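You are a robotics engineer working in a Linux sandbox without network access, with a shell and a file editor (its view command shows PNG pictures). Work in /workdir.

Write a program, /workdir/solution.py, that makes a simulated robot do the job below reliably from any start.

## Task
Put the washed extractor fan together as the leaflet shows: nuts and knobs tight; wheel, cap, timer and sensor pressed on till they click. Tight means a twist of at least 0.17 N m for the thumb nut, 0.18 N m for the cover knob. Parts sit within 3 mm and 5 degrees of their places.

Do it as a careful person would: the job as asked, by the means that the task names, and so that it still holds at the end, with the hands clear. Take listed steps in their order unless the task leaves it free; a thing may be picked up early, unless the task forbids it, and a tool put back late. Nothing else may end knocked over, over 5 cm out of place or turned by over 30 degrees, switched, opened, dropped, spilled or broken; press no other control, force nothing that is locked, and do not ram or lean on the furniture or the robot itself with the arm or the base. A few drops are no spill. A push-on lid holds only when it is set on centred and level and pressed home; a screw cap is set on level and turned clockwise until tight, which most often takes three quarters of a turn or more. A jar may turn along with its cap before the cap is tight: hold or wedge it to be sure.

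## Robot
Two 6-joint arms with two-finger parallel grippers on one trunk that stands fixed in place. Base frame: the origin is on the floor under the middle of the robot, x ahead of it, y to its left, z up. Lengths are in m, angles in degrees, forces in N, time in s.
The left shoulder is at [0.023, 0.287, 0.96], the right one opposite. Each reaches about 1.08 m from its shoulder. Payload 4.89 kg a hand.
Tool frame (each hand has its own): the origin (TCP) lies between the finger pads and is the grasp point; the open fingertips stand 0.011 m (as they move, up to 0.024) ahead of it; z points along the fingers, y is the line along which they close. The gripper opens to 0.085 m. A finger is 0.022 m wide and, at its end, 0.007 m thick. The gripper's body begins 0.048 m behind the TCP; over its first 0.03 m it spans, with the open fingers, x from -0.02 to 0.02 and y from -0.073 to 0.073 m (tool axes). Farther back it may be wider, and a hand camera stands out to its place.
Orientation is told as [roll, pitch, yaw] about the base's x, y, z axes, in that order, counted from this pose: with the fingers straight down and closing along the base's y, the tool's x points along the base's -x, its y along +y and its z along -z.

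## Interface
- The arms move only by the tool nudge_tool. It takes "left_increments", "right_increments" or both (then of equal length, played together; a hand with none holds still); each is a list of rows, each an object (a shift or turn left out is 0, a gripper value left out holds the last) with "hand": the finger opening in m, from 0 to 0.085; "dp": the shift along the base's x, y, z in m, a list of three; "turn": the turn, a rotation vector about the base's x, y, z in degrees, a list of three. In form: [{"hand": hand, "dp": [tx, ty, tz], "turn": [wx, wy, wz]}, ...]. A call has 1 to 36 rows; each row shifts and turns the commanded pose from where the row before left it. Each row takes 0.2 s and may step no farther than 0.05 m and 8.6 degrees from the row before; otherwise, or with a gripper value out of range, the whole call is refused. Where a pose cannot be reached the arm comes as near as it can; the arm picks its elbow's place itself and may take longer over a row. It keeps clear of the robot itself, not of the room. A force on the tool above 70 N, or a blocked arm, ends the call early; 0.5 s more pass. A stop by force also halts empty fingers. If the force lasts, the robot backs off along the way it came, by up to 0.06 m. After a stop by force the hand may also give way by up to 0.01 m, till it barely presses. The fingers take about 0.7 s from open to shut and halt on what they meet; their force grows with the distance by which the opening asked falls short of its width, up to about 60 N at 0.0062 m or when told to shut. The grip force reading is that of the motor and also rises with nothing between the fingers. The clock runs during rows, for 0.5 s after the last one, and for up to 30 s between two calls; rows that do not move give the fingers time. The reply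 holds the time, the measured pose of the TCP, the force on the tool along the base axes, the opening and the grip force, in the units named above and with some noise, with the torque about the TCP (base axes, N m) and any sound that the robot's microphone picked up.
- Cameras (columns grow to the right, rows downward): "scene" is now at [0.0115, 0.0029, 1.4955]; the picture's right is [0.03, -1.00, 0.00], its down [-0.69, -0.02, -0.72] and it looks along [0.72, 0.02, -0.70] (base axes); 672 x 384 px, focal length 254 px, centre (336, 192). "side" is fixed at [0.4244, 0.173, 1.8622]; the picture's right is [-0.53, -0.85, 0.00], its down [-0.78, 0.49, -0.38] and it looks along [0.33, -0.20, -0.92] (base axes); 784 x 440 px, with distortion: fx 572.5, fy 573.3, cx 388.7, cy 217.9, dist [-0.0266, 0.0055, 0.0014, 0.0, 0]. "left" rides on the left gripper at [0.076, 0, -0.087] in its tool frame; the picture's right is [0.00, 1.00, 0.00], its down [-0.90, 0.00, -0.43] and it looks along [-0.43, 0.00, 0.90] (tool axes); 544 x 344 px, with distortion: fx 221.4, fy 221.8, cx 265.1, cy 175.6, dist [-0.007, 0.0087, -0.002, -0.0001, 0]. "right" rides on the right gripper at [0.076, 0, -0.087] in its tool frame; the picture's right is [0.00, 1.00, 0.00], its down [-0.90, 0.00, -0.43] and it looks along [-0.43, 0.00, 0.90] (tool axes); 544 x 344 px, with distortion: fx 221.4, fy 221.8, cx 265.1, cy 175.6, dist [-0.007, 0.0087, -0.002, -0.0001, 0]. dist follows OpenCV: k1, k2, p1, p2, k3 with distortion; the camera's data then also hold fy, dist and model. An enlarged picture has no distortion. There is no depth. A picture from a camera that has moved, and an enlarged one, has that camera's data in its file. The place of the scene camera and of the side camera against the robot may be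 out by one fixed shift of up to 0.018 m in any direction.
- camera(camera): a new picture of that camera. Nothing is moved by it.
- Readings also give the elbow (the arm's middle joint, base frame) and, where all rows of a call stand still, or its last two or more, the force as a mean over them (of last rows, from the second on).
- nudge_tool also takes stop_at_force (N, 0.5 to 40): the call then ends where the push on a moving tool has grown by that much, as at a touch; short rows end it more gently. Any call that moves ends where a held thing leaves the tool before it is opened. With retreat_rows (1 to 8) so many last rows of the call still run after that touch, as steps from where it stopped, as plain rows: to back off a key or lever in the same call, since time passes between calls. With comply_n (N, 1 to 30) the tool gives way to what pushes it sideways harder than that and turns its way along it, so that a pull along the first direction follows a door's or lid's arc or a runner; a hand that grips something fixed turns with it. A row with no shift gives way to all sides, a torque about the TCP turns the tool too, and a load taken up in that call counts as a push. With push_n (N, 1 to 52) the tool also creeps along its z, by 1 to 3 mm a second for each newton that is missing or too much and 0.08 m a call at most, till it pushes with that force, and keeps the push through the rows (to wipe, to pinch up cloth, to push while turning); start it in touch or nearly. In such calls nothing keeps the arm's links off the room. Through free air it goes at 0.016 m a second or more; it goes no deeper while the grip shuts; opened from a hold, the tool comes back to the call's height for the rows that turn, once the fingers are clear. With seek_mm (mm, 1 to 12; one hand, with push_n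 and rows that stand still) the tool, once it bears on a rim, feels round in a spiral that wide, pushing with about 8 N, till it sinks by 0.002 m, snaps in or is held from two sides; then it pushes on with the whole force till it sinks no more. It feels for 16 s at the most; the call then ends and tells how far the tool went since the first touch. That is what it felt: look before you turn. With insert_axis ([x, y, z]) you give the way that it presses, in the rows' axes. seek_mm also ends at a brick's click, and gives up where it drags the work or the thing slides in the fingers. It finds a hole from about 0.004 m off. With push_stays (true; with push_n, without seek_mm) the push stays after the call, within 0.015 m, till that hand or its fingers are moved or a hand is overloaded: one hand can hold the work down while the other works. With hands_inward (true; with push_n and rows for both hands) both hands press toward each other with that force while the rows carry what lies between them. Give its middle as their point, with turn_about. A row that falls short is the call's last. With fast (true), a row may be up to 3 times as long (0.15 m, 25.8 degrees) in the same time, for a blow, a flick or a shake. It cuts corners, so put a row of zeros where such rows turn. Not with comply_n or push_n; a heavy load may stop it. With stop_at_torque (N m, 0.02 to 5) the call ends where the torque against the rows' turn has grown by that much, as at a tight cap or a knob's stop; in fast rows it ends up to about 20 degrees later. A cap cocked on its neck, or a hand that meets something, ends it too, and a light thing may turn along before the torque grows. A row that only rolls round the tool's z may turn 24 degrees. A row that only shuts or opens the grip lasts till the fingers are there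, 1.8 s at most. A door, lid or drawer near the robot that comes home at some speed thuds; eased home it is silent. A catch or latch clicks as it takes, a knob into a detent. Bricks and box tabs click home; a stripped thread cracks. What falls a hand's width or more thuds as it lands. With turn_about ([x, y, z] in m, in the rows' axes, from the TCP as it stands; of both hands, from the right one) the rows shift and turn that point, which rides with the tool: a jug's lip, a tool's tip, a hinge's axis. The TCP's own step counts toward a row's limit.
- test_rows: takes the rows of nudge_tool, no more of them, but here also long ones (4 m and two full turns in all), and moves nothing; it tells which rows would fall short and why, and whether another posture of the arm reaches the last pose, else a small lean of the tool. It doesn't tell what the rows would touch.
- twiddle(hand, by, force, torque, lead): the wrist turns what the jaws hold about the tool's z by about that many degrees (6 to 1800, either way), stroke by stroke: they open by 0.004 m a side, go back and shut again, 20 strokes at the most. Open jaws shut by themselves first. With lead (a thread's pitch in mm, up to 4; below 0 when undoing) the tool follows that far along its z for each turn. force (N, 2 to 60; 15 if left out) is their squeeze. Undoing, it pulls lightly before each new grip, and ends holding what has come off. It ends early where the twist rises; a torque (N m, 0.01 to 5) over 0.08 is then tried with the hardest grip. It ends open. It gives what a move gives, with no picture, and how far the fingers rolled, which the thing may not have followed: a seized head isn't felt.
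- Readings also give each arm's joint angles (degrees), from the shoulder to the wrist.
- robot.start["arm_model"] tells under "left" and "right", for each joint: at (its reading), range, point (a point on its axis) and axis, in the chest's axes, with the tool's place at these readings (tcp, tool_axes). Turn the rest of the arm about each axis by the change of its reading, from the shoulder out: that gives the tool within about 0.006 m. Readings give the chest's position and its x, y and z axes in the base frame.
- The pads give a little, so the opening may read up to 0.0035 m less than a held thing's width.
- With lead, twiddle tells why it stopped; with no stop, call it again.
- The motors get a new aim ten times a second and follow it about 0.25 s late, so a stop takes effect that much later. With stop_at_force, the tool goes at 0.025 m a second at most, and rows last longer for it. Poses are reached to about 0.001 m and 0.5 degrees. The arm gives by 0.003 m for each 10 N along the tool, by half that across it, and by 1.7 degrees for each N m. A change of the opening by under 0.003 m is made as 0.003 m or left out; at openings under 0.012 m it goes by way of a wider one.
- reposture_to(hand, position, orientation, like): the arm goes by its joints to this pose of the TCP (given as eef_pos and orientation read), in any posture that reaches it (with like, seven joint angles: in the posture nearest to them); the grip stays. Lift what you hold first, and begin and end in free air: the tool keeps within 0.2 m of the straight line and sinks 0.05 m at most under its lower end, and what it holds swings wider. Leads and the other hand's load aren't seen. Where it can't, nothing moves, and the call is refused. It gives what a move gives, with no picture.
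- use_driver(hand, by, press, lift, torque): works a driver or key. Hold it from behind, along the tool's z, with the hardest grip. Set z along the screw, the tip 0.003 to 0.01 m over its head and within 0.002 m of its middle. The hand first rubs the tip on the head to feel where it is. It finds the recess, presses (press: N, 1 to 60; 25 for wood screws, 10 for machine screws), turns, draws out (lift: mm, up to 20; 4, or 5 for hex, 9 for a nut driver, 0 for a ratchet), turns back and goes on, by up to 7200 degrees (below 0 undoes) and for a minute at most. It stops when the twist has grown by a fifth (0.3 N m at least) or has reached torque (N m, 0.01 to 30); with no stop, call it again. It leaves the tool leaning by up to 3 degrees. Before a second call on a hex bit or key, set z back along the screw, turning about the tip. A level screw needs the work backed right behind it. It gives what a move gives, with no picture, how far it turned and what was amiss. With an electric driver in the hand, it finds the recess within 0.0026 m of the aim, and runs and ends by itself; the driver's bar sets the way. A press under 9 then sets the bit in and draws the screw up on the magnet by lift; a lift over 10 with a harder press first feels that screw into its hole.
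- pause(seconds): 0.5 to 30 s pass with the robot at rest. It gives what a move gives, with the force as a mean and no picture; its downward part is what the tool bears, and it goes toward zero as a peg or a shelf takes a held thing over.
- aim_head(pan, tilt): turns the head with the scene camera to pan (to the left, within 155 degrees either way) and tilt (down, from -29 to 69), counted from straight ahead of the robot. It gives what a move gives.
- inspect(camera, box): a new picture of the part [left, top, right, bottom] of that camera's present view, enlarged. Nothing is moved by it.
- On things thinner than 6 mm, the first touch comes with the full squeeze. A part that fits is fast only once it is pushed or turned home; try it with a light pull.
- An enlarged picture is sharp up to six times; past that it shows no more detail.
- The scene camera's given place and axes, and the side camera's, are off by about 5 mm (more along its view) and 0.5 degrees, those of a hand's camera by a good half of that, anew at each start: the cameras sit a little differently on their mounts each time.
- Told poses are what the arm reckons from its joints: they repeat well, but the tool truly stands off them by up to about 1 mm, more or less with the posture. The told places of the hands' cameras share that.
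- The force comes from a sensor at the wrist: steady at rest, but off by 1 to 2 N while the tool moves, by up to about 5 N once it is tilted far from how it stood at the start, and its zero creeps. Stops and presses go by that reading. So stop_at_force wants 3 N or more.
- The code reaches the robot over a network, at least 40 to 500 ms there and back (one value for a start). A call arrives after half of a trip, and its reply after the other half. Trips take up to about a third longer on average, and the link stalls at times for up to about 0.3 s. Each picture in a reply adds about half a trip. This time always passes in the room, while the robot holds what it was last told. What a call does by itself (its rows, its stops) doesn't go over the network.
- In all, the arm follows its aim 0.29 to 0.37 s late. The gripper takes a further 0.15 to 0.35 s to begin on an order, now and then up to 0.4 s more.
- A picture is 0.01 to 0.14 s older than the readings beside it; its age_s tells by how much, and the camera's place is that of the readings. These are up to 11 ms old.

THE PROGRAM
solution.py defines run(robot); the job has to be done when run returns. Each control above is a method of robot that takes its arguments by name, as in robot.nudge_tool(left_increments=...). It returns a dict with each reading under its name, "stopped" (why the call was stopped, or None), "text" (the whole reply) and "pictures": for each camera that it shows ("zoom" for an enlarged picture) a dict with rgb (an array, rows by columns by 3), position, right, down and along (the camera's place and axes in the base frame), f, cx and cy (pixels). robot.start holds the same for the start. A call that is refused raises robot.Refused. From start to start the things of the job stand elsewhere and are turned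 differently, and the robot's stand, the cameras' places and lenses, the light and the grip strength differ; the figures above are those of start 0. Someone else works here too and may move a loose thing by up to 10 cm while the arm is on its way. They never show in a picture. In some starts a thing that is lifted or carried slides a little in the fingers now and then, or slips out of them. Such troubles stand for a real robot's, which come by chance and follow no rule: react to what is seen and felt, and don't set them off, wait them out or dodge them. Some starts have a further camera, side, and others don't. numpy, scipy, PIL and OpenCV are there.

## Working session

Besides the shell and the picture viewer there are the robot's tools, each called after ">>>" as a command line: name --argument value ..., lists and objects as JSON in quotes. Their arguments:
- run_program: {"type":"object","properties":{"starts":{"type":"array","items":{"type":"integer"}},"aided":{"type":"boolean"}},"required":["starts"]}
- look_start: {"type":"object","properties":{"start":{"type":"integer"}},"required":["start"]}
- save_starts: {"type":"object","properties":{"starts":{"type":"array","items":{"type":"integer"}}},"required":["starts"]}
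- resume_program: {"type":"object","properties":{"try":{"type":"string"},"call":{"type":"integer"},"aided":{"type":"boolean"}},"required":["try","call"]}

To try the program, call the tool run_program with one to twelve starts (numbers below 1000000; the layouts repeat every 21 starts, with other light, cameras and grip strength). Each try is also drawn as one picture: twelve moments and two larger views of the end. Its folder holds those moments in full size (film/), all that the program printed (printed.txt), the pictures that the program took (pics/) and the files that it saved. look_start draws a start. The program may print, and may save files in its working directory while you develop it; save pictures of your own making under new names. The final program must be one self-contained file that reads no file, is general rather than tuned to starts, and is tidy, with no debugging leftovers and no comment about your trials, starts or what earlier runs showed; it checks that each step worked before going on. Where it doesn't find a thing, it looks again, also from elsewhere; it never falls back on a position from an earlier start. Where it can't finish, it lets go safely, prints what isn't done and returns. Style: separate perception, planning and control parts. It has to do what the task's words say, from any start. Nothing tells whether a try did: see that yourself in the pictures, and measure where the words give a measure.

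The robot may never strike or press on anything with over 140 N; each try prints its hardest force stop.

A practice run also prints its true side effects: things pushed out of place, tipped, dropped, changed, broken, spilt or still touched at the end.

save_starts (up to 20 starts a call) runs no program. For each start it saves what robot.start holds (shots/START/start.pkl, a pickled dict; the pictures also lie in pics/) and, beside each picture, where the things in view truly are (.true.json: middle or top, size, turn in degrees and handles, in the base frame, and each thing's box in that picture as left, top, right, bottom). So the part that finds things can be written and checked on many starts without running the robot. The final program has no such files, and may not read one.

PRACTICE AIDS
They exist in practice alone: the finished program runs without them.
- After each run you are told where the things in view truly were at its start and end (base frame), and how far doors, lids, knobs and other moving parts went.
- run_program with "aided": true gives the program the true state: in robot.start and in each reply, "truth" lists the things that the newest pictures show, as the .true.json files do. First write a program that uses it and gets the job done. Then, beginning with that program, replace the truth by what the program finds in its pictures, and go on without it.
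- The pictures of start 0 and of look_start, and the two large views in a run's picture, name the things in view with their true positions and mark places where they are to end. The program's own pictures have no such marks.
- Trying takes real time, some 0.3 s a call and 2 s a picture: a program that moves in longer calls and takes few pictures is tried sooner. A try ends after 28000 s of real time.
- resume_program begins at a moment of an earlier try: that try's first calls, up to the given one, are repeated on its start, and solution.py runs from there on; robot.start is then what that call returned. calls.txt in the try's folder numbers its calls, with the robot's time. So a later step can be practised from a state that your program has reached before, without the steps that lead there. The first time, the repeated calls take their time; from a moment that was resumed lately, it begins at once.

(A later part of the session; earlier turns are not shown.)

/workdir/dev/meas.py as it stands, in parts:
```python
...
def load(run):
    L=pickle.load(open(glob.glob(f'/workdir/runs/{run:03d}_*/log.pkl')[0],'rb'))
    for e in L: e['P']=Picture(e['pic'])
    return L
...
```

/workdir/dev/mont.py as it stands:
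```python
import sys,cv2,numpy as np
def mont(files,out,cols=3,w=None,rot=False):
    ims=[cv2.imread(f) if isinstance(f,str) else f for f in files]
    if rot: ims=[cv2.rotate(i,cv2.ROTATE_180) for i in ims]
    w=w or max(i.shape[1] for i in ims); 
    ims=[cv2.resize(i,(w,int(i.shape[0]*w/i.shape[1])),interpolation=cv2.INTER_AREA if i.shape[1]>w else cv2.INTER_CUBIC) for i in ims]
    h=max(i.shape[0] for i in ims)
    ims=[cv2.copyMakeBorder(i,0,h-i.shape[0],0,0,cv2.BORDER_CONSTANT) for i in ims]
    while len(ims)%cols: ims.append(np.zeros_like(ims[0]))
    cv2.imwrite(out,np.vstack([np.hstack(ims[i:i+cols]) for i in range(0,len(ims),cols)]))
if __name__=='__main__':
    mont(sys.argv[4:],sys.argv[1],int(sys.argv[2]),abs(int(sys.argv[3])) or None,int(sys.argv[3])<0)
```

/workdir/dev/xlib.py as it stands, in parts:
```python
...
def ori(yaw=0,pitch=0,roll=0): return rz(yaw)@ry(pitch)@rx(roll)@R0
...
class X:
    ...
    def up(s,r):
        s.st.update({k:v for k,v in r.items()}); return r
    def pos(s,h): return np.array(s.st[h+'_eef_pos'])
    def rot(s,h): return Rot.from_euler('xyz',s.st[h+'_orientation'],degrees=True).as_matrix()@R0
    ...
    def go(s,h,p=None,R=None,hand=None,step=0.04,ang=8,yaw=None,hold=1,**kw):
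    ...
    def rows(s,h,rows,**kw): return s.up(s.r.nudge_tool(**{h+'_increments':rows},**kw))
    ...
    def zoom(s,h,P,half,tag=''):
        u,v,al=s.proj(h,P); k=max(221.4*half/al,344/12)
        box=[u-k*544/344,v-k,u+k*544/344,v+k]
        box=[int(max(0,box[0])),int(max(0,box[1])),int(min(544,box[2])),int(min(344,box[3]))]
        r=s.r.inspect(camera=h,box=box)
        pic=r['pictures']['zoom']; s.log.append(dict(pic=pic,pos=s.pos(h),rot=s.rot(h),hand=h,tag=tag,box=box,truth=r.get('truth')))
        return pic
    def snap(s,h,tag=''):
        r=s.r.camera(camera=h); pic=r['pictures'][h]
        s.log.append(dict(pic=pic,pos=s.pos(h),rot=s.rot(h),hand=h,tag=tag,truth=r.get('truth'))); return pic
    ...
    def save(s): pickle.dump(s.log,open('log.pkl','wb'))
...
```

```bash
cd /workdir; cut -c1-200 runs/013_start0/printed.txt | head -50
```

```text
stroke [0.8151, 0.0922, 0.8982] -107.8 [-1.3, 2.6, -0.5] [0.02] 0.0293 17.5  [] [(59.0, 0.879)]
stroke [0.815, 0.0923, 0.8978] -94.1 [0.4, -0.2, 1.3] [0.01] 0.0297 16.1  [] [(-109.0, 0.878)]
stroke [0.815, 0.0917, 0.8965] -111.8 [0.2, 0.1, -0.5] [-0.01] 0.0297 16.2  [] [(83.0, 0.878)]
stroke [0.8152, 0.0923, 0.896] -99.9 [0.4, -0.7, -0.6] [0.02] 0.0297 16.2  [] [(-85.0, 0.877)]
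stroke [0.8155, 0.0924, 0.8955] -118.2 [0.7, 1.9, -1.5] [0.0] 0.0297 16.4  [] [(107.0, 0.877)]
stroke [0.8154, 0.0926, 0.8949] -106.4 [0.2, 3.3, -1.0] [0.04] 0.0297 16.3  [] [(-62.0, 0.876)]
stroke [0.815, 0.0917, 0.8945] -95.3 [0.9, -1.1, 1.4] [0.01] 0.0297 16.7  [] [(130.0, 0.876)]
stroke [0.8151, 0.0915, 0.8931] -113.2 [-3.4, -2.1, -0.6] [0.03] 0.0293 15.9  [] [(-38.0, 0.875)]
stroke [0.8152, 0.0926, 0.8927] -101.3 [0.2, 3.0, 1.2] [0.01] 0.0293 16.1  [] [(154.0, 0.875)]
stroke [0.8152, 0.0921, 0.8919] -119.1 [0.6, -0.3, -0.6] [-0.03] 0.0293 16.3  [] [(-14.0, 0.874)]
stroke [0.815, 0.0919, 0.8909] -107.1 [0.6, 0.1, -0.8] [-0.04] 0.0293 15.8  [] [(178.0, 0.874)]
stroke [0.815, 0.0915, 0.8908] -95.1 [-0.4, -3.7, 1.1] [0.01] 0.0293 15.9  [] [(10.0, 0.873)]
stroke [0.8152, 0.0917, 0.8892] -90.2 [0.2, -0.1, -1.6] [-0.26] 0.0297 18.8 STOP [] [(-138.0, 0.873)]
hard [0.8149, 0.092, 0.89] 57.0 [-1.9, 0.9, 0.2] [-0.03, -0.02] 0.0293 59.7  [] [(-138.0, 0.873)]
4deg [0.8149, 0.092, 0.8899] 53.3 [1.8, -0.5, -0.7] [0.27, 0.13] 0.0293 60.1  [] [(-141.0, 0.873)]
4deg [0.8149, 0.092, 0.8897] 49.6 [1.9, -0.4, -0.9] [0.31, 0.15] 0.0293 60.1  [] [(-144.0, 0.873)]
4deg [0.815, 0.0923, 0.8896] 45.5 [1.7, -0.7, -0.1] [0.37, 0.17] 0.0293 60.1  [] [(-148.0, 0.873)]
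4deg [0.815, 0.0923, 0.8894] 41.5 [2.7, 0.4, -0.6] [0.49, 0.18] 0.0293 59.9  [] [(-151.0, 0.873)]
4deg [0.8151, 0.0923, 0.8893] 37.5 [-1.4, 0.7, -0.9] [0.44, 0.28] 0.0293 60.1  [] [(-154.0, 0.873)]
4deg [0.8151, 0.0923, 0.8891] 33.7 [1.4, -0.7, -0.5] [0.57, 0.26] 0.0293 59.7  [] [(-158.0, 0.873)]
4deg [0.8152, 0.0922, 0.8887] 29.5 [-0.7, 1.6, -1.3] [0.66, 0.4] 0.0293 60.1  [] [(-161.0, 0.873)]
4deg [0.8153, 0.0923, 0.8885] 25.5 [-1.4, 0.5, -3.7] [0.35, 0.35] 0.0297 58.8  [] [(-163.0, 0.873)]
4deg [0.8155, 0.0923, 0.8884] 21.5 [0.0, 0.6, -5.1] [0.64, 0.08] 0.0297 60.0  [] [(-164.0, 0.873)]
4deg [0.8155, 0.0923, 0.8884] 17.5 [3.0, 0.2, -4.3] [0.49, 0.29] 0.0299 59.6  [] [(-164.0, 0.873)]
4deg [0.8149, 0.0921, 0.8884] 13.4 [-0.9, 0.6, -2.7] [0.32, 0.27] 0.0299 59.8  [] [(-165.0, 0.873)]
4deg [0.8151, 0.0922, 0.8884] 9.1 [1.3, 0.3, -5.3] [0.17, -0.16] 0.0297 59.4  [] [(-165.0, 0.873)]
4deg [0.8153, 0.0922, 0.8884] 5.0 [0.4, -0.3, -4.7] [0.03, -0.15] 0.0293 59.5  [] [(-165.0, 0.873)]
4deg [0.8155, 0.0922, 0.8886] 1.3 [1.2, -0.7, -5.9] [0.3, -0.01] 0.0293 59.7  [] [(-165.0, 0.873)]
open [0.815, 0.0919, 0.8898] 59.9 [1.1, 0.0, -0.8] [0.01, 0.01] 0.0381 0.0  [] [(-165.0, 0.873)]
hard [0.8149, 0.0919, 0.8899] 59.9 [-0.8, 0.7, 0.4] [0.02, 0.02] 0.0297 59.8  [] [(-165.0, 0.873)]
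4deg [0.815, 0.0921, 0.8898] 56.3 [1.8, -0.1, -0.9] [0.5, 0.29] 0.0297 60.3  [] [(-165.0, 0.873)]
4deg [0.815, 0.0921, 0.8897] 52.2 [3.1, -0.9, -0.5] [0.66, 0.23] 0.0297 59.3  [] [(-166.0, 0.873)]
4deg [0.8151, 0.0922, 0.8895] 48.3 [1.7, -0.7, 0.0] [0.57, 0.21] 0.0297 60.1  [] [(-167.0, 0.873)]
4deg [0.8152, 0.0922, 0.8894] 44.4 [1.6, -0.6, -0.9] [0.33, 0.18] 0.0299 59.7  [] [(-167.0, 0.873)]
4deg [0.8155, 0.0922, 0.8894] 40.1 [1.1, -0.9, -1.4] [0.38, 0.18] 0.0299 59.9  [] [(-168.0, 0.873)]
4deg [0.8156, 0.0922, 0.889] 35.9 [0.9, -0.3, -3.0] [-0.01, -0.02] 0.0297 59.3  [] [(-168.0, 0.873)]
4deg [0.8158, 0.0923, 0.8889] 31.9 [0.7, 1.2, -3.4] [0.16, -0.24] 0.0297 60.1  [] [(-168.0, 0.873)]
4deg [0.8152, 0.0921, 0.8889] 28.0 [1.7, -0.7, -4.2] [0.29, 0.07] 0.0293 59.5  [] [(-168.0, 0.873)]
4deg [0.8155, 0.0922, 0.889] 24.2 [-0.4, 1.9, -1.1] [0.45, 0.26] 0.0293 59.5  [] [(-168.0, 0.873)]
4deg [0.8157, 0.0922, 0.8889] 20.5 [0.6, -0.3, -1.5] [0.83, 0.43] 0.0297 60.1  [] [(-169.0, 0.873)]
4deg [0.8157, 0.0925, 0.8886] 16.3 [0.3, 0.4, -2.9] [0.48, 0.21] 0.0297 59.8  [] [(-170.0, 0.873)]
4deg [0.8152, 0.0923, 0.8885] 12.3 [-1.3, 0.9, -1.5] [0.57, 0.32] 0.0299 59.8  [] [(-171.0, 0.873)]
4deg [0.8155, 0.0923, 0.8884] 8.2 [0.1, 0.6, -1.7] [0.45, 0.21] 0.0299 59.6  [] [(-171.0, 0.873)]
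4deg [0.815, 0.0919, 0.8886] 4.3 [0.4, -0.1, -5.9] [0.34, -0.04] 0.0297 60.2  [] [(-171.0, 0.873)]
open [0.8152, 0.0921, 0.8897] 53.7 [0.5, 0.1, -1.8] [-0.02, -0.01] 0.0385 0.0  [] [(-171.0, 0.873)]
```

```bash
cd /workdir; python3 - <<'E'
import json,glob,collections
C=collections.Counter();S=collections.defaultdict(set)
for k in range(20):
    seen={}
    for f in glob.glob(f'shots/{k}/pics/*.true.json'):
        for t in json.load(open(f))['things']: seen[(t['name'],tuple(t['centre']))]=t
    for t in seen.values():
        C[t['name']]+=1; S[t['name']].add(tuple(t['size']))
    print(k,[ (t['centre'],t['yaw'],t['size']) for t in seen.values() if t['name']=='leaflet'],len(seen),len(glob.glob(f'shots/{k}/pics/*.png')))
print(C);print(dict(S))
E
ls runs/002_start0/pics; ls pics
```

```text
0 [] 11 4
1 [] 11 4
2 [] 11 4
3 [] 11 4
4 [] 11 4
5 [] 11 4
6 [] 11 4
7 [] 11 4
8 [] 11 4
9 [] 11 4
10 [] 11 4
11 [] 11 4
12 [] 11 4
13 [] 11 4
14 [] 11 4
15 [] 11 4
16 [] 11 4
17 [] 11 4
18 [] 11 4
19 [] 11 4
Counter({'thumb nut': 40, 'cover knob': 40, 'fan motor': 20, 'filter cassette': 20, 'fan cover': 20, 'blower wheel': 20, 'shaft cap': 20, 'timer module': 20, 'humidity sensor': 20})
{'fan motor': {(0.048, 0.106, 0.088)}, 'filter cassette': {(0.014, 0.06, 0.05)}, 'fan cover': {(0.224, 0.164, 0.117)}, 'thumb nut': {(0.025, 0.025, 0.013)}, 'blower wheel': {(0.092, 0.092, 0.032)}, 'shaft cap': {(0.018, 0.018, 0.012)}, 'timer module': {(0.036, 0.026, 0.034)}, 'humidity sensor': {(0.018, 0.018, 0.034)}, 'cover knob': {(0.03, 0.03, 0.02)}}
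000_left.json
000_left.png
000_right.json
000_right.png
000_scene.json
000_scene.png
000_side.json
000_side.png
001_zoom.json
001_zoom.png
002_zoom.json
002_zoom.png
003_zoom.json
003_zoom.png
005_zoom.json
005_zoom.png
006_right.json
006_right.png
010_right.json
010_right.png
011_zoom.json
011_zoom.png
```

```bash
cd /workdir; python3 dev/mont.py /tmp/a.jpg 2 900 runs/002_start0/pics/{001,002,011}_zoom.png runs/002_start0/pics/010_right.png;  python3 dev/mont.py /tmp/b.jpg 4 490 $(for k in $(seq 0 19); do echo shots/$k/pics/000_side.png; done)
```

```text
(no output)
```

View /tmp/a.jpg

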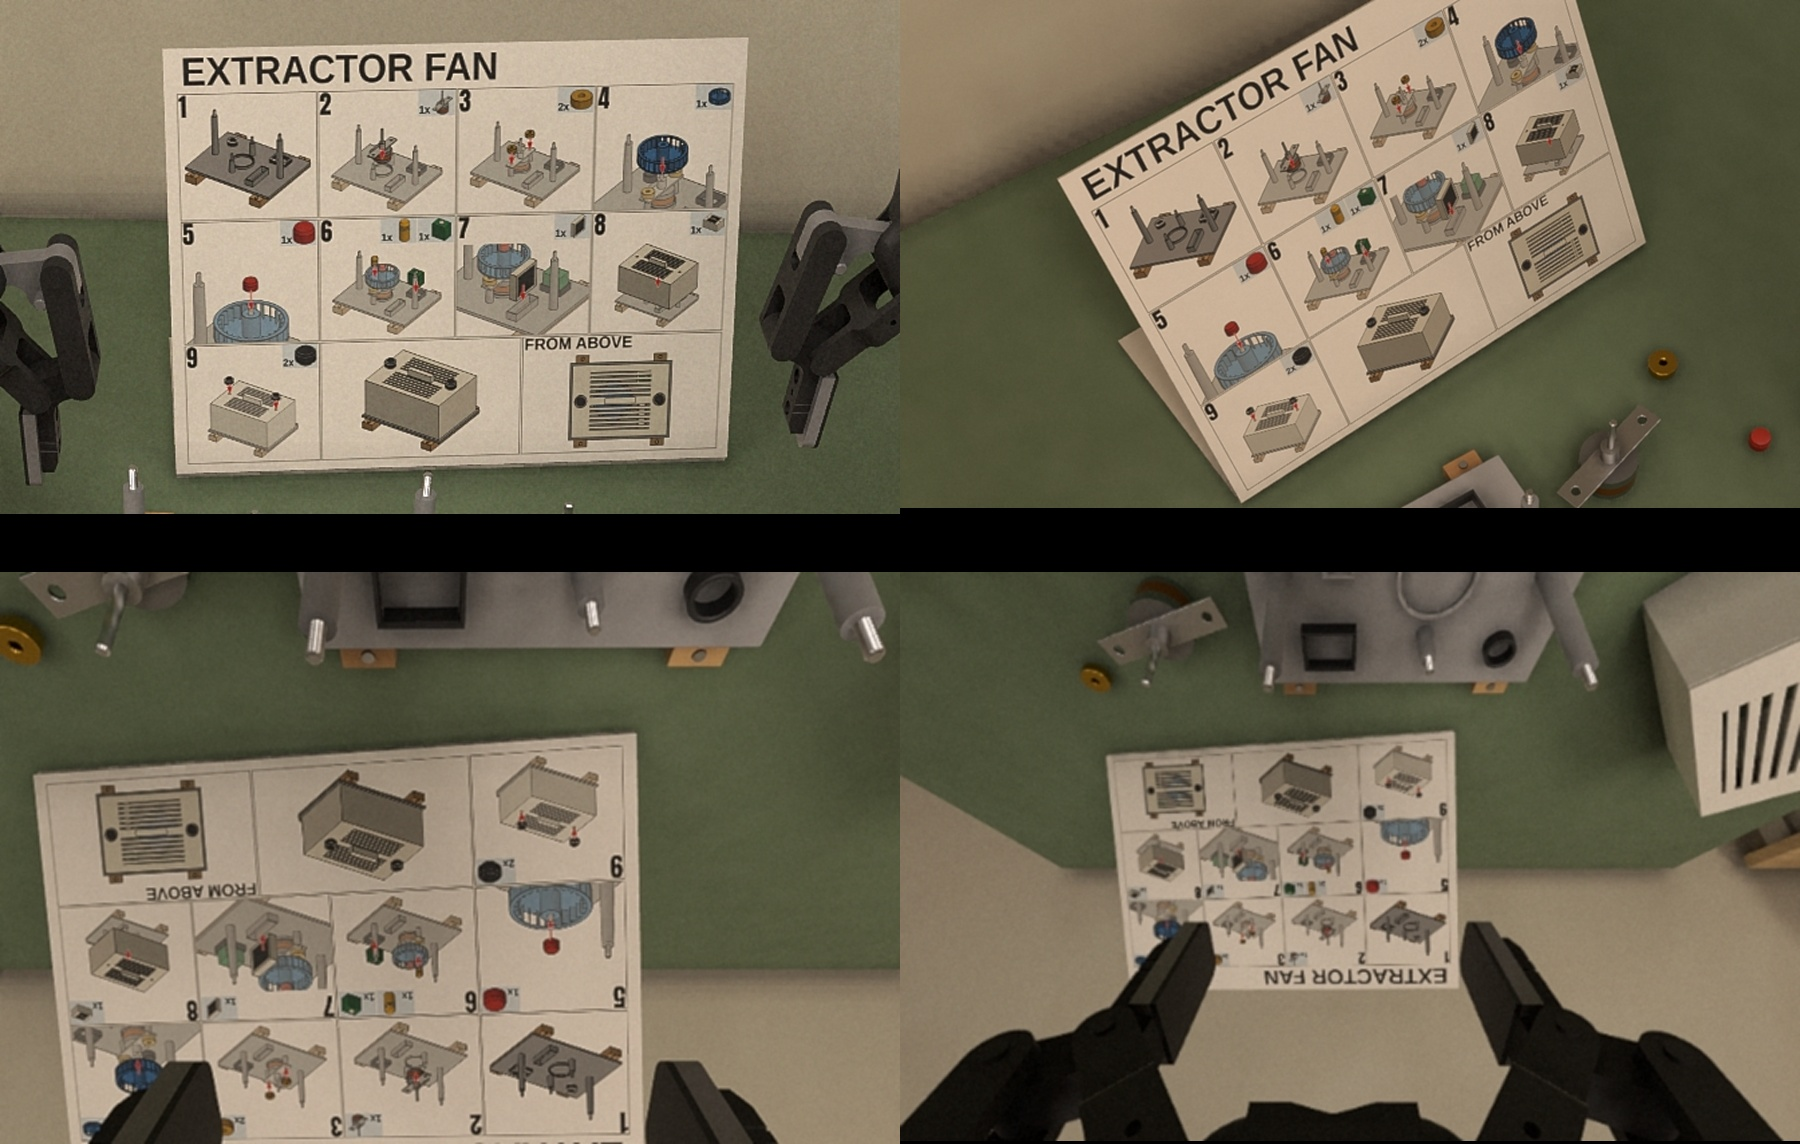

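View /tmp/b.jpg

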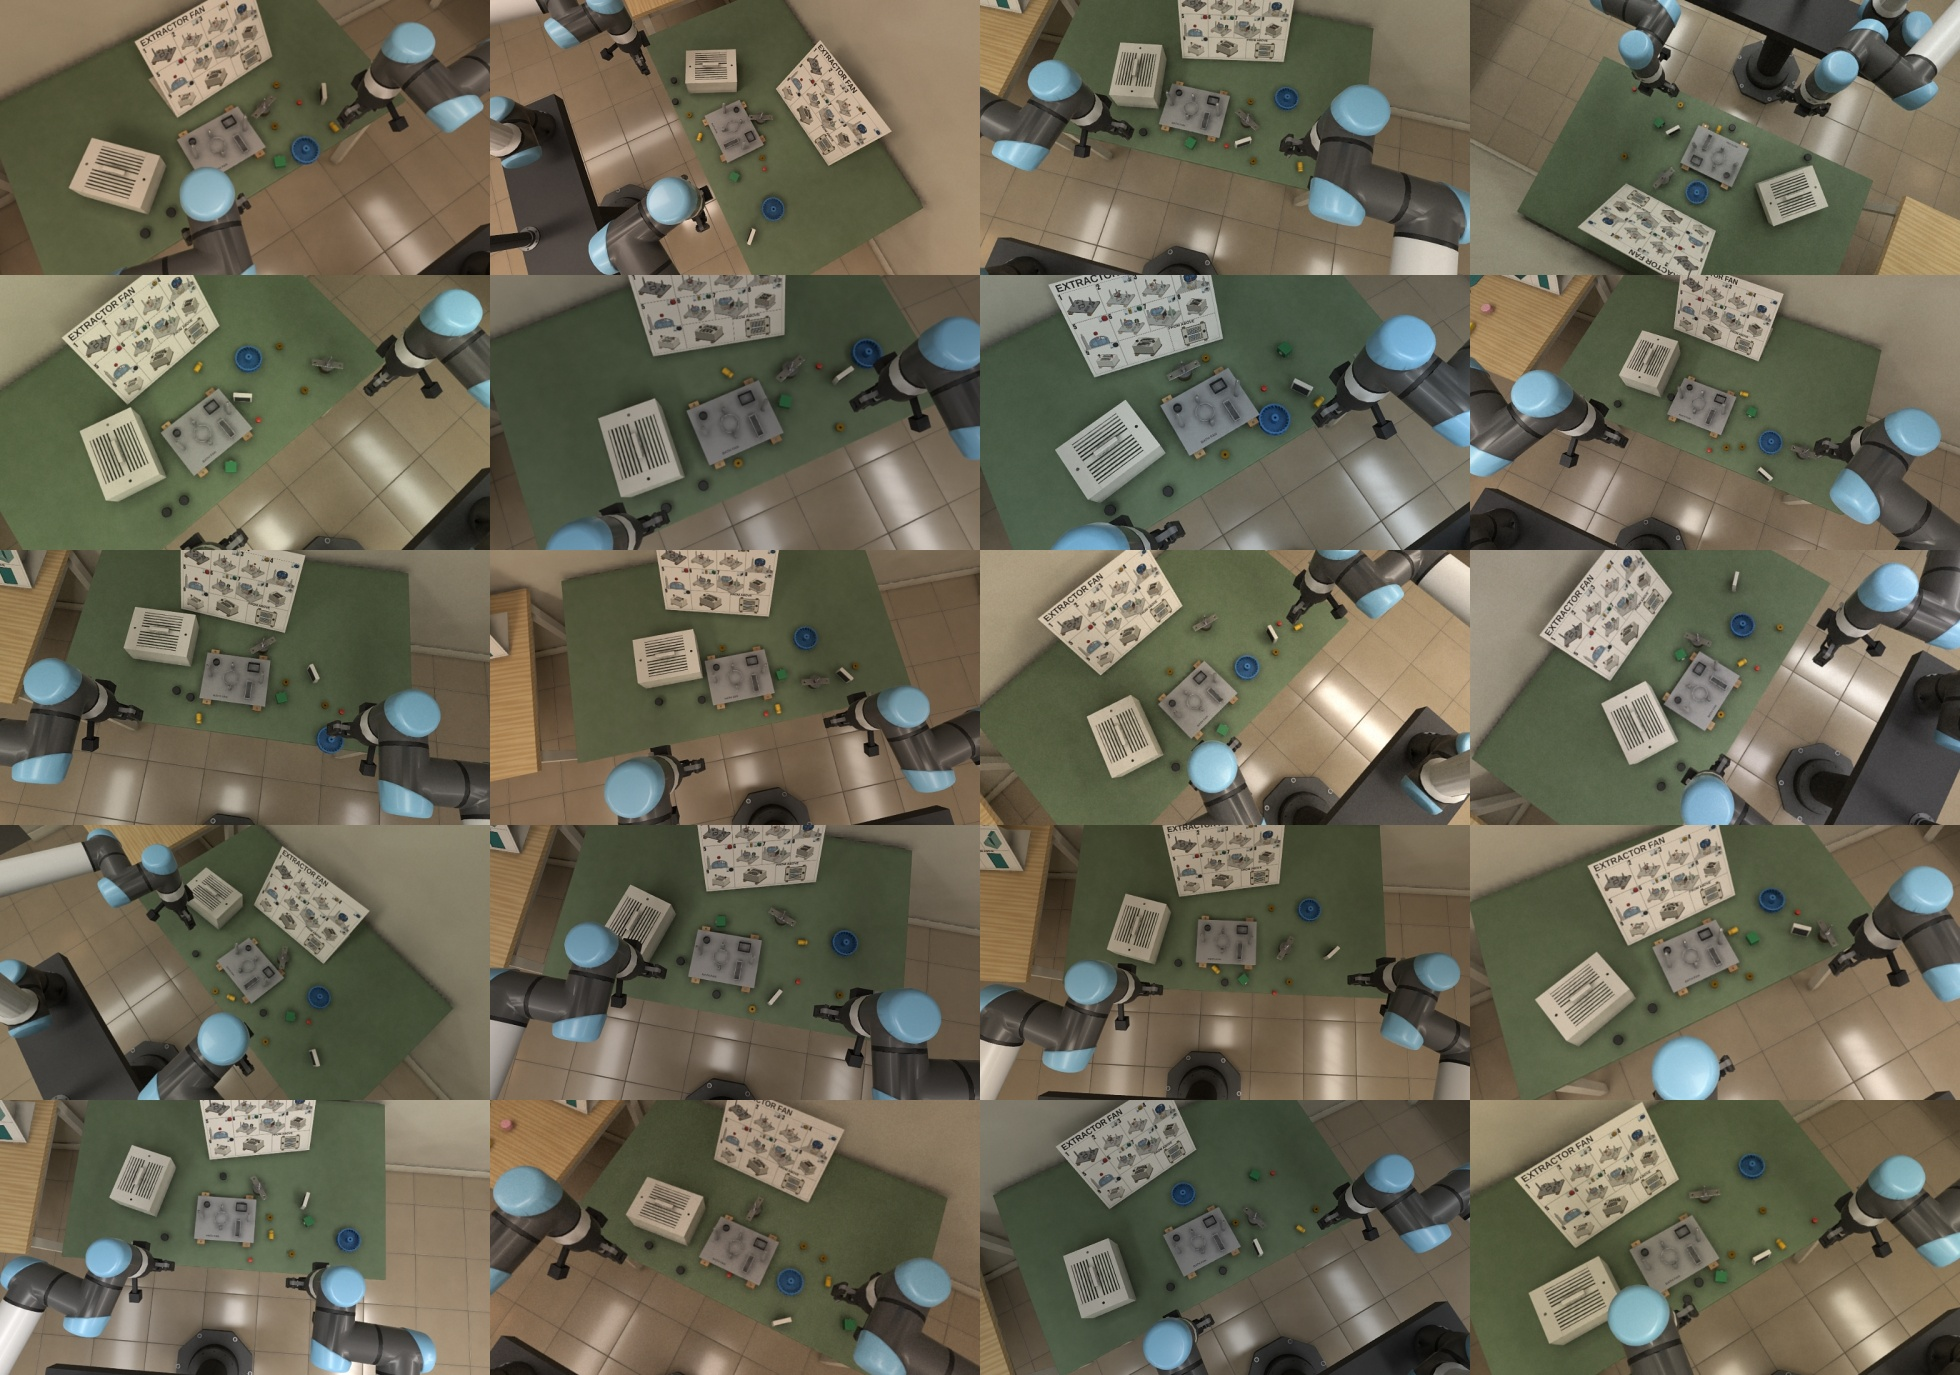

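```bash
cd /workdir; cat > dev/e11.py <<'E'
def both(x,pl,pr):
    dl=np.array(pl)-x.pos('left'); dr=np.array(pr)-x.pos('right'); n=int(math.ceil(max(np.linalg.norm(dl),np.linalg.norm(dr))/0.045))
    x.up(x.r.nudge_tool(left_increments=[{'dp':(dl/n).tolist()}]*n+[{}]*2,right_increments=[{'dp':(dr/n).tolist()}]*n+[{}]*2))
def run(robot):
    x=X(robot); t0=time.time()
    for pl,pr in (((0.67,0.40,1.06),(0.67,-0.08,1.06)),((0.67,0.12,1.06),(0.67,-0.38,1.06)),((0.80,0.12,1.06),(0.84,-0.38,1.06)),((0.84,0.40,1.06),(0.79,-0.10,1.06))):
        both(x,pl,pr)
        for h in ('left','right'): x.snap(h,'survey')
    T={}
    for e in x.log:
        for t in e['truth']: T[(t['name'],tuple(t['centre']))]=t
    both(x,(0.55,0.45,1.06),(0.7,-0.2,1.06)); cur='right'
    for t in sorted(T.values(),key=lambda t:t['centre'][1]):
        if t['name']=='leaflet': continue
        c=np.array(t['centre']); h='right' if c[1]<0.0 else 'left'
        if h!=cur: x.go(cur,(0.55,-0.45,1.06)); cur=h
        b=np.array([0.06,0.42 if h=='left' else -0.42]); d=c[:2]-b; r=np.linalg.norm(d); a=math.degrees(math.atan2(d[1],d[0]))
        p=b+d/r*min(r+0.02,0.85)
        x.go(h,[*p,1.02 if t['name']=='fan cover' or x.pos(h)[2]>1.01 and False else 0.93],ori(a),hold=2)
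        x.snap(h,t['name']); x.zoom(h,c,max(t['size'])*0.5+0.015,t['name'])
    x.save(); print(time.time()-t0)
E
cat dev/xlib.py dev/e11.py > solution.py
```

```text
(no output)
```

>>> run_program --starts '[1,2,3,4,5,6,7,8,9,10,11,12]' --aided true

```text
start 1: the program ran to its end; ended at 48 s after 47 calls; force stops 0; side effects: none; picture: runs/014_start1/film.png
truly, at the start (base frame, m): fan motor middle [0.948, 0.047, 0.784], turned -117.0 degrees; filter cassette middle [0.683, -0.37, 0.765], turned 132.0 degrees; fan cover middle [0.847, 0.339, 0.798], turned -25.0 degrees; thumb nut middle [0.668, 0.207, 0.746], turned 142.0 degrees; thumb nut middle [0.87, -0.114, 0.746], turned -167.0 degrees; blower wheel middle [0.81, -0.319, 0.756], turned -163.0 degrees; shaft cap middle [0.858, -0.16, 0.746], turned -10.0 degrees; timer module middle [0.727, -0.133, 0.753], turned 127.0 degrees; humidity sensor middle [0.668, 0.092, 0.749], turned -133.0 degrees; cover knob middle [0.637, 0.295, 0.75], turned 157.0 degrees; cover knob middle [0.673, 0.399, 0.75], turned -2.0 degrees
truly, at the end (base frame, m): fan motor middle [0.948, 0.047, 0.784], turned -117.0 degrees; filter cassette middle [0.683, -0.37, 0.765], turned 132.0 degrees; fan cover middle [0.847, 0.339, 0.798], turned -25.0 degrees; thumb nut middle [0.668, 0.207, 0.746], turned 142.0 degrees; thumb nut middle [0.87, -0.114, 0.746], turned -167.0 degrees; blower wheel middle [0.81, -0.319, 0.756], turned -163.0 degrees; shaft cap middle [0.858, -0.16, 0.746], turned -10.0 degrees; timer module middle [0.727, -0.133, 0.753], turned 127.0 degrees; humidity sensor middle [0.668, 0.092, 0.749], turned -133.0 degrees; cover knob middle [0.637, 0.295, 0.75], turned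 157.0 degrees; cover knob middle [0.673, 0.399, 0.75], turned -2.0 degrees
38.08576035499573

start 2: the program ran to its end; ended at 60 s after 47 calls; force stops 0; side effects: none; picture: runs/014_start2/film.png
truly, at the start (base frame, m): fan motor middle [0.769, -0.154, 0.784], turned -31.0 degrees; filter cassette middle [0.679, -0.157, 0.765], turned -148.0 degrees; fan cover middle [0.843, 0.292, 0.798], turned -171.0 degrees; thumb nut middle [0.623, -0.209, 0.746], turned 51.0 degrees; thumb nut middle [0.855, -0.15, 0.746], turned 41.0 degrees; blower wheel middle [0.899, -0.285, 0.756], turned -18.0 degrees; shaft cap middle [0.658, -0.1, 0.746], turned -152.0 degrees; timer module middle [0.634, 0.031, 0.753], turned 165.0 degrees; humidity sensor middle [0.642, -0.38, 0.749], turned -166.0 degrees; cover knob middle [0.635, 0.218, 0.75], turned -166.0 degrees; cover knob middle [0.642, 0.315, 0.75], turned -82.0 degrees
truly, at the end (base frame, m): fan motor middle [0.769, -0.154, 0.784], turned -31.0 degrees; filter cassette middle [0.679, -0.157, 0.765], turned -148.0 degrees; fan cover middle [0.843, 0.292, 0.798], turned -171.0 degrees; thumb nut middle [0.623, -0.209, 0.746], turned 51.0 degrees; thumb nut middle [0.855, -0.15, 0.746], turned 41.0 degrees; blower wheel middle [0.899, -0.285, 0.756], turned -18.0 degrees; shaft cap middle [0.658, -0.1, 0.746], turned -152.0 degrees; timer module middle [0.634, 0.031, 0.753], turned 165.0 degrees; humidity sensor middle [0.642, -0.38, 0.749], turned -166.0 degrees; cover knob middle [0.635, 0.218, 0.75], turned -166.0 degrees; cover knob middle [0.642, 0.315, 0.75], turned -82.0 degrees
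41.41668772697449

start 3: the program ran to its end; ended at 50 s after 47 calls; force stops 0; side effects: none; picture: runs/014_start3/film.png
truly, at the start (base frame, m): fan motor middle [0.939, -0.2, 0.784], turned 68.0 degrees; filter cassette middle [0.745, -0.253, 0.765], turned -126.0 degrees; fan cover middle [0.779, 0.287, 0.798], turned 134.0 degrees; thumb nut middle [0.93, -0.395, 0.746], turned -75.0 degrees; thumb nut middle [0.629, -0.279, 0.746], turned -5.0 degrees; blower wheel middle [0.931, -0.052, 0.756], turned 155.0 degrees; shaft cap middle [0.652, -0.497, 0.746], turned 90.0 degrees; timer module middle [0.74, -0.326, 0.753], turned 161.0 degrees; humidity sensor middle [0.658, -0.084, 0.749], turned 0.0 degrees; cover knob middle [0.624, -0.035, 0.75], turned 137.0 degrees; cover knob middle [0.603, 0.306, 0.75], turned -24.0 degrees
truly, at the end (base frame, m): fan motor middle [0.939, -0.2, 0.784], turned 68.0 degrees; filter cassette middle [0.745, -0.253, 0.765], turned -126.0 degrees; fan cover middle [0.779, 0.287, 0.798], turned 134.0 degrees; thumb nut middle [0.93, -0.395, 0.746], turned -75.0 degrees; thumb nut middle [0.629, -0.279, 0.746], turned -5.0 degrees; blower wheel middle [0.931, -0.052, 0.756], turned 155.0 degrees; shaft cap middle [0.652, -0.497, 0.746], turned 90.0 degrees; timer module middle [0.74, -0.326, 0.753], turned 161.0 degrees; humidity sensor middle [0.658, -0.084, 0.749], turned 0.0 degrees; cover knob middle [0.624, -0.035, 0.75], turned 137.0 degrees; cover knob middle [0.603, 0.306, 0.75], turned -24.0 degrees
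38.27856230735779

start 4: the program ran to its end; ended at 45 s after 47 calls; force stops 0; side effects: none; picture: runs/014_start4/film.png
truly, at the start (base frame, m): fan motor middle [0.735, -0.402, 0.784], turned 133.0 degrees; filter cassette middle [0.827, -0.109, 0.765], turned -42.0 degrees; fan cover middle [0.909, 0.293, 0.798], turned 167.0 degrees; thumb nut middle [0.894, -0.33, 0.746], turned -148.0 degrees; thumb nut middle [0.718, -0.287, 0.746], turned 129.0 degrees; blower wheel middle [0.924, -0.215, 0.756], turned 143.0 degrees; shaft cap middle [0.739, -0.103, 0.746], turned 120.0 degrees; timer module middle [0.676, 0.063, 0.753], turned 50.0 degrees; humidity sensor middle [1.012, -0.064, 0.749], turned -67.0 degrees; cover knob middle [0.695, 0.297, 0.75], turned 101.0 degrees; cover knob middle [0.689, 0.236, 0.75], turned -39.0 degrees
truly, at the end (base frame, m): fan motor middle [0.735, -0.402, 0.784], turned 133.0 degrees; filter cassette middle [0.827, -0.109, 0.765], turned -42.0 degrees; fan cover middle [0.909, 0.293, 0.798], turned 167.0 degrees; thumb nut middle [0.894, -0.33, 0.746], turned -148.0 degrees; thumb nut middle [0.718, -0.287, 0.746], turned 129.0 degrees; blower wheel middle [0.924, -0.215, 0.756], turned 143.0 degrees; shaft cap middle [0.739, -0.103, 0.746], turned 120.0 degrees; timer module middle [0.676, 0.063, 0.753], turned 50.0 degrees; humidity sensor middle [1.012, -0.064, 0.749], turned -67.0 degrees; cover knob middle [0.695, 0.297, 0.75], turned 101.0 degrees; cover knob middle [0.689, 0.236, 0.75], turned -39.0 degrees
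33.95872116088867

start 5: the program ran to its end; ended at 63 s after 47 calls; force stops 0; side effects: none; picture: runs/014_start5/film.png
truly, at the start (base frame, m): fan motor middle [0.895, -0.27, 0.784], turned 20.0 degrees; filter cassette middle [0.812, -0.408, 0.765], turned 11.0 degrees; fan cover middle [0.844, 0.222, 0.798], turned -4.0 degrees; thumb nut middle [0.701, -0.011, 0.746], turned -59.0 degrees; thumb nut middle [0.674, -0.331, 0.746], turned 120.0 degrees; blower wheel middle [0.848, -0.516, 0.756], turned -167.0 degrees; shaft cap middle [0.873, -0.362, 0.746], turned 26.0 degrees; timer module middle [0.811, -0.214, 0.753], turned 143.0 degrees; humidity sensor middle [0.966, -0.094, 0.749], turned -153.0 degrees; cover knob middle [0.682, 0.106, 0.75], turned -33.0 degrees; cover knob middle [0.668, 0.227, 0.75], turned 96.0 degrees
truly, at the end (base frame, m): fan motor middle [0.895, -0.27, 0.784], turned 20.0 degrees; filter cassette middle [0.812, -0.408, 0.765], turned 11.0 degrees; fan cover middle [0.844, 0.222, 0.798], turned -4.0 degrees; thumb nut middle [0.701, -0.011, 0.746], turned -59.0 degrees; thumb nut middle [0.674, -0.331, 0.746], turned 120.0 degrees; blower wheel middle [0.848, -0.516, 0.756], turned -167.0 degrees; shaft cap middle [0.873, -0.362, 0.746], turned 26.0 degrees; timer module middle [0.811, -0.214, 0.753], turned 143.0 degrees; humidity sensor middle [0.966, -0.094, 0.749], turned -153.0 degrees; cover knob middle [0.682, 0.106, 0.75], turned -33.0 degrees; cover knob middle [0.668, 0.227, 0.75], turned 96.0 degrees
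41.98354411125183

start 6: the program ran to its end; ended at 47 s after 47 calls; force stops 0; side effects: none; picture: runs/014_start6/film.png
truly, at the start (base frame, m): fan motor middle [0.913, 0.004, 0.784], turned -2.0 degrees; filter cassette middle [0.683, -0.271, 0.765], turned -60.0 degrees; fan cover middle [0.791, 0.294, 0.798], turned 98.0 degrees; thumb nut middle [0.63, 0.029, 0.746], turned -177.0 degrees; thumb nut middle [0.923, -0.079, 0.746], turned 6.0 degrees; blower wheel middle [0.644, -0.149, 0.756], turned 123.0 degrees; shaft cap middle [0.744, -0.179, 0.746], turned 169.0 degrees; timer module middle [0.819, -0.305, 0.753], turned -169.0 degrees; humidity sensor middle [0.622, -0.295, 0.749], turned -74.0 degrees; cover knob middle [0.624, 0.217, 0.75], turned 170.0 degrees; cover knob middle [0.662, 0.377, 0.75], turned -98.0 degrees
truly, at the end (base frame, m): fan motor middle [0.913, 0.004, 0.784], turned -2.0 degrees; filter cassette middle [0.683, -0.271, 0.765], turned -60.0 degrees; fan cover middle [0.791, 0.294, 0.798], turned 98.0 degrees; thumb nut middle [0.63, 0.029, 0.746], turned -177.0 degrees; thumb nut middle [0.923, -0.079, 0.746], turned 6.0 degrees; blower wheel middle [0.644, -0.149, 0.756], turned 123.0 degrees; shaft cap middle [0.744, -0.179, 0.746], turned 169.0 degrees; timer module middle [0.819, -0.305, 0.753], turned -169.0 degrees; humidity sensor middle [0.622, -0.295, 0.749], turned -74.0 degrees; cover knob middle [0.624, 0.217, 0.75], turned 170.0 degrees; cover knob middle [0.662, 0.377, 0.75], turned -98.0 degrees
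34.57013487815857

start 7: the program ran to its end; ended at 53 s after 47 calls; force stops 0; side effects: none; picture: runs/014_start7/film.png
truly, at the start (base frame, m): fan motor middle [0.733, -0.49, 0.784], turned 0.0 degrees; filter cassette middle [0.597, -0.376, 0.765], turned -21.0 degrees; fan cover middle [0.849, 0.216, 0.798], turned -177.0 degrees; thumb nut middle [0.642, -0.205, 0.746], turned -6.0 degrees; thumb nut middle [0.667, -0.262, 0.746], turned -96.0 degrees; blower wheel middle [0.726, -0.359, 0.756], turned -100.0 degrees; shaft cap middle [0.607, -0.146, 0.746], turned -14.0 degrees; timer module middle [0.816, -0.248, 0.753], turned -94.0 degrees; humidity sensor middle [0.883, -0.193, 0.749], turned 97.0 degrees; cover knob middle [0.643, 0.281, 0.75], turned -119.0 degrees; cover knob middle [0.754, 0.087, 0.75], turned 8.0 degrees
truly, at the end (base frame, m): fan motor middle [0.733, -0.49, 0.784], turned 0.0 degrees; filter cassette middle [0.597, -0.376, 0.765], turned -21.0 degrees; fan cover middle [0.849, 0.216, 0.798], turned -177.0 degrees; thumb nut middle [0.642, -0.205, 0.746], turned -6.0 degrees; thumb nut middle [0.667, -0.262, 0.746], turned -96.0 degrees; blower wheel middle [0.726, -0.359, 0.756], turned -100.0 degrees; shaft cap middle [0.607, -0.146, 0.746], turned -14.0 degrees; timer module middle [0.816, -0.248, 0.753], turned -94.0 degrees; humidity sensor middle [0.883, -0.193, 0.749], turned 97.0 degrees; cover knob middle [0.643, 0.281, 0.75], turned -119.0 degrees; cover knob middle [0.754, 0.087, 0.75], turned 8.0 degrees
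40.275667667388916

start 8: the program ran to its end; ended at 46 s after 47 calls; force stops 0; side effects: none; picture: runs/014_start8/film.png
truly, at the start (base frame, m): fan motor middle [0.906, -0.032, 0.784], turned -142.0 degrees; filter cassette middle [0.822, -0.227, 0.765], turned -62.0 degrees; fan cover middle [0.88, 0.334, 0.798], turned 89.0 degrees; thumb nut middle [0.781, -0.133, 0.746], turned -15.0 degrees; thumb nut middle [0.714, -0.281, 0.746], turned -14.0 degrees; blower wheel middle [0.593, -0.305, 0.756], turned -19.0 degrees; shaft cap middle [0.699, -0.342, 0.746], turned -162.0 degrees; timer module middle [0.718, -0.122, 0.753], turned 112.0 degrees; humidity sensor middle [0.606, 0.158, 0.749], turned -170.0 degrees; cover knob middle [0.678, 0.202, 0.75], turned -166.0 degrees; cover knob middle [0.695, 0.256, 0.75], turned 105.0 degrees
truly, at the end (base frame, m): fan motor middle [0.906, -0.032, 0.784], turned -142.0 degrees; filter cassette middle [0.822, -0.227, 0.765], turned -62.0 degrees; fan cover middle [0.88, 0.334, 0.798], turned 89.0 degrees; thumb nut middle [0.781, -0.133, 0.746], turned -15.0 degrees; thumb nut middle [0.714, -0.281, 0.746], turned -14.0 degrees; blower wheel middle [0.593, -0.305, 0.756], turned -19.0 degrees; shaft cap middle [0.699, -0.342, 0.746], turned -162.0 degrees; timer module middle [0.718, -0.122, 0.753], turned 112.0 degrees; humidity sensor middle [0.606, 0.158, 0.749], turned -170.0 degrees; cover knob middle [0.678, 0.202, 0.75], turned -166.0 degrees; cover knob middle [0.695, 0.256, 0.75], turned 105.0 degrees; leaflet middle [1.101, 0.086, 0.873], turned -97.0 degrees
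35.1675341129303

start 9: the program ran to its end; ended at 67 s after 47 calls; force stops 0; side effects: none; picture: runs/014_start9/film.png
truly, at the start (base frame, m): fan motor middle [0.687, -0.226, 0.784], turned 172.0 degrees; filter cassette middle [0.689, -0.342, 0.765], turned 123.0 degrees; fan cover middle [0.877, 0.296, 0.798], turned -91.0 degrees; thumb nut middle [0.894, 0.091, 0.746], turned -43.0 degrees; thumb nut middle [0.719, -0.402, 0.746], turned -24.0 degrees; blower wheel middle [0.867, -0.239, 0.756], turned -17.0 degrees; shaft cap middle [0.609, -0.021, 0.746], turned 113.0 degrees; timer module middle [0.742, -0.11, 0.753], turned 95.0 degrees; humidity sensor middle [0.617, -0.069, 0.749], turned 179.0 degrees; cover knob middle [0.708, 0.207, 0.75], turned 76.0 degrees; cover knob middle [0.734, 0.366, 0.75], turned 121.0 degrees
truly, at the end (base frame, m): fan motor middle [0.687, -0.226, 0.784], turned 172.0 degrees; filter cassette middle [0.689, -0.342, 0.765], turned 123.0 degrees; fan cover middle [0.877, 0.296, 0.798], turned -91.0 degrees; thumb nut middle [0.894, 0.091, 0.746], turned -43.0 degrees; thumb nut middle [0.719, -0.402, 0.746], turned -24.0 degrees; blower wheel middle [0.867, -0.239, 0.756], turned -17.0 degrees; shaft cap middle [0.609, -0.021, 0.746], turned 113.0 degrees; timer module middle [0.742, -0.11, 0.753], turned 95.0 degrees; humidity sensor middle [0.617, -0.069, 0.749], turned 179.0 degrees; cover knob middle [0.708, 0.207, 0.75], turned 76.0 degrees; cover knob middle [0.734, 0.366, 0.75], turned 121.0 degrees
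42.22269320487976

start 10: the program ran to its end; ended at 42 s after 47 calls; force stops 0; side effects: none; picture: runs/014_start10/film.png
truly, at the start (base frame, m): fan motor middle [0.959, -0.228, 0.784], turned -13.0 degrees; filter cassette middle [0.744, -0.375, 0.765], turned -109.0 degrees; fan cover middle [0.84, 0.271, 0.798], turned -18.0 degrees; thumb nut middle [0.918, 0.002, 0.746], turned -134.0 degrees; thumb nut middle [0.686, -0.338, 0.746], turned -180.0 degrees; blower wheel middle [0.722, -0.215, 0.756], turned 147.0 degrees; shaft cap middle [0.758, -0.438, 0.746], turned 40.0 degrees; timer module middle [0.621, 0.016, 0.753], turned 17.0 degrees; humidity sensor middle [0.696, -0.478, 0.749], turned -105.0 degrees; cover knob middle [0.616, 0.156, 0.75], turned 4.0 degrees; cover knob middle [0.645, 0.224, 0.75], turned 23.0 degrees
truly, at the end (base frame, m): fan motor middle [0.959, -0.228, 0.784], turned -13.0 degrees; filter cassette middle [0.744, -0.375, 0.765], turned -109.0 degrees; fan cover middle [0.84, 0.271, 0.798], turned -18.0 degrees; thumb nut middle [0.918, 0.002, 0.746], turned -134.0 degrees; thumb nut middle [0.686, -0.338, 0.746], turned -180.0 degrees; blower wheel middle [0.722, -0.215, 0.756], turned 147.0 degrees; shaft cap middle [0.758, -0.438, 0.746], turned 40.0 degrees; timer module middle [0.621, 0.016, 0.753], turned 17.0 degrees; humidity sensor middle [0.696, -0.478, 0.749], turned -105.0 degrees; cover knob middle [0.616, 0.156, 0.75], turned 4.0 degrees; cover knob middle [0.645, 0.224, 0.75], turned 23.0 degrees
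32.23701453208923

start 11: the program ran to its end; ended at 47 s after 47 calls; force stops 0; side effects: none; picture: runs/014_start11/film.png
truly, at the start (base frame, m): fan motor middle [0.882, -0.151, 0.784], turned -79.0 degrees; filter cassette middle [0.89, -0.431, 0.765], turned 20.0 degrees; fan cover middle [0.876, 0.214, 0.798], turned -29.0 degrees; thumb nut middle [0.648, -0.367, 0.746], turned 131.0 degrees; thumb nut middle [0.661, 0.037, 0.746], turned 96.0 degrees; blower wheel middle [0.773, -0.296, 0.756], turned 32.0 degrees; shaft cap middle [0.639, -0.182, 0.746], turned -162.0 degrees; timer module middle [0.906, -0.069, 0.753], turned -116.0 degrees; humidity sensor middle [0.698, -0.169, 0.749], turned -115.0 degrees; cover knob middle [0.701, 0.356, 0.75], turned -177.0 degrees; cover knob middle [0.679, 0.266, 0.75], turned 145.0 degrees
truly, at the end (base frame, m): fan motor middle [0.882, -0.151, 0.784], turned -79.0 degrees; filter cassette middle [0.89, -0.431, 0.765], turned 20.0 degrees; fan cover middle [0.876, 0.214, 0.798], turned -29.0 degrees; thumb nut middle [0.648, -0.367, 0.746], turned 131.0 degrees; thumb nut middle [0.661, 0.037, 0.746], turned 96.0 degrees; blower wheel middle [0.773, -0.296, 0.756], turned 32.0 degrees; shaft cap middle [0.639, -0.182, 0.746], turned -162.0 degrees; timer module middle [0.906, -0.069, 0.753], turned -116.0 degrees; humidity sensor middle [0.698, -0.169, 0.749], turned -115.0 degrees; cover knob middle [0.701, 0.356, 0.75], turned -177.0 degrees; cover knob middle [0.679, 0.266, 0.75], turned 145.0 degrees
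37.46313166618347

start 12: the program ran to its end; ended at 64 s after 47 calls; force stops 0; side effects: none; picture: runs/014_start12/film.png
truly, at the start (base frame, m): fan motor middle [0.907, -0.049, 0.784], turned 130.0 degrees; filter cassette middle [0.734, -0.426, 0.765], turned 155.0 degrees; fan cover middle [0.836, 0.367, 0.798], turned -80.0 degrees; thumb nut middle [0.593, 0.017, 0.746], turned -24.0 degrees; thumb nut middle [0.628, -0.267, 0.746], turned -7.0 degrees; blower wheel middle [0.913, -0.268, 0.756], turned -34.0 degrees; shaft cap middle [0.814, -0.316, 0.746], turned 76.0 degrees; timer module middle [0.767, -0.254, 0.753], turned 42.0 degrees; humidity sensor middle [0.629, -0.045, 0.749], turned 117.0 degrees; cover knob middle [0.692, -0.175, 0.75], turned -152.0 degrees; cover knob middle [0.624, 0.206, 0.75], turned 45.0 degrees
truly, at the end (base frame, m): fan motor middle [0.907, -0.049, 0.784], turned 130.0 degrees; filter cassette middle [0.734, -0.426, 0.765], turned 155.0 degrees; fan cover middle [0.836, 0.367, 0.798], turned -80.0 degrees; thumb nut middle [0.593, 0.017, 0.746], turned -24.0 degrees; thumb nut middle [0.628, -0.267, 0.746], turned -7.0 degrees; blower wheel middle [0.913, -0.268, 0.756], turned -34.0 degrees; shaft cap middle [0.814, -0.316, 0.746], turned 76.0 degrees; timer module middle [0.767, -0.254, 0.753], turned 42.0 degrees; humidity sensor middle [0.629, -0.045, 0.749], turned 117.0 degrees; cover knob middle [0.692, -0.175, 0.75], turned -152.0 degrees; cover knob middle [0.624, 0.206, 0.75], turned 45.0 degrees; leaflet middle [1.104, 0.048, 0.873], turned -83.0 degrees
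40.022950887680054
```

```bash
cd /workdir; ls runs; du -sh runs; df -h /workdir | tail -1
```

```text
002_start0
003_start0
004_start0
005_start0
006_start0
007_start0
008_start0
009_start0
010_start0
011_start0
012_start0
013_start0
014_start1
014_start10
014_start11
014_start12
014_start2
014_start3
014_start4
014_start5
014_start6
014_start7
014_start8
014_start9
598M	runs
/dev/vda        252G  2.0G   80G   3% /
```

```bash
cd /workdir; cat > dev/e12.py <<'E'
def run(robot):
    x=X(robot); h='right'; rng=np.random.default_rng(0)
    C=[x.pos(h),x.rot(h)]
    def mv(tag,dp=(0,0,0),tn=(0,0,0),n=1,hold=2,**k):
        dp=np.array(dp,float);tn=np.array(tn,float)
        x.rows(h,[{'dp':(dp/n).tolist(),'turn':(tn/n).tolist()}]*n+[{}]*hold,**k)
        C[0]=C[0]+dp; C[1]=Rot.from_rotvec(tn,degrees=True).as_matrix()@C[1]
        e=(x.pos(h)-C[0])*1000; r=Rot.from_matrix(x.rot(h)@C[1].T).as_rotvec(degrees=True)
        print(f'{tag:8s}',np.round(dp*1000,1),'err',np.round(e,1),np.round(r,1),x.st[h+'_force'])
        return e,r
    mv('far',np.array([0.84,-0.1,0.95])-C[0],n=8)
    for k in range(3): mv('zero')
    for rep in range(3):
        for k in range(3): mv('up',(0,0,0.02),n=2); mv('down',(0,0,-0.02),n=10,stop_at_force=5)
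        for d in ((0.3,0,0),(0.3,0,0),(0.3,0,0),(-0.3,0,0),(-0.3,0,0),(0,0.3,0),(0,0.3,0),(0,-0.3,0),(0,-0.3,0),(0,0,-1),(0,0,-1),(0,0,-1),(0,0,-3)): mv('small',np.array(d)/1000)
        if rep==0: mv('far',(-0.1,-0.1,0),(0,0,40),n=8)
        else: break
E
cat dev/xlib.py dev/e12.py > solution.py
```

```text
(no output)
```

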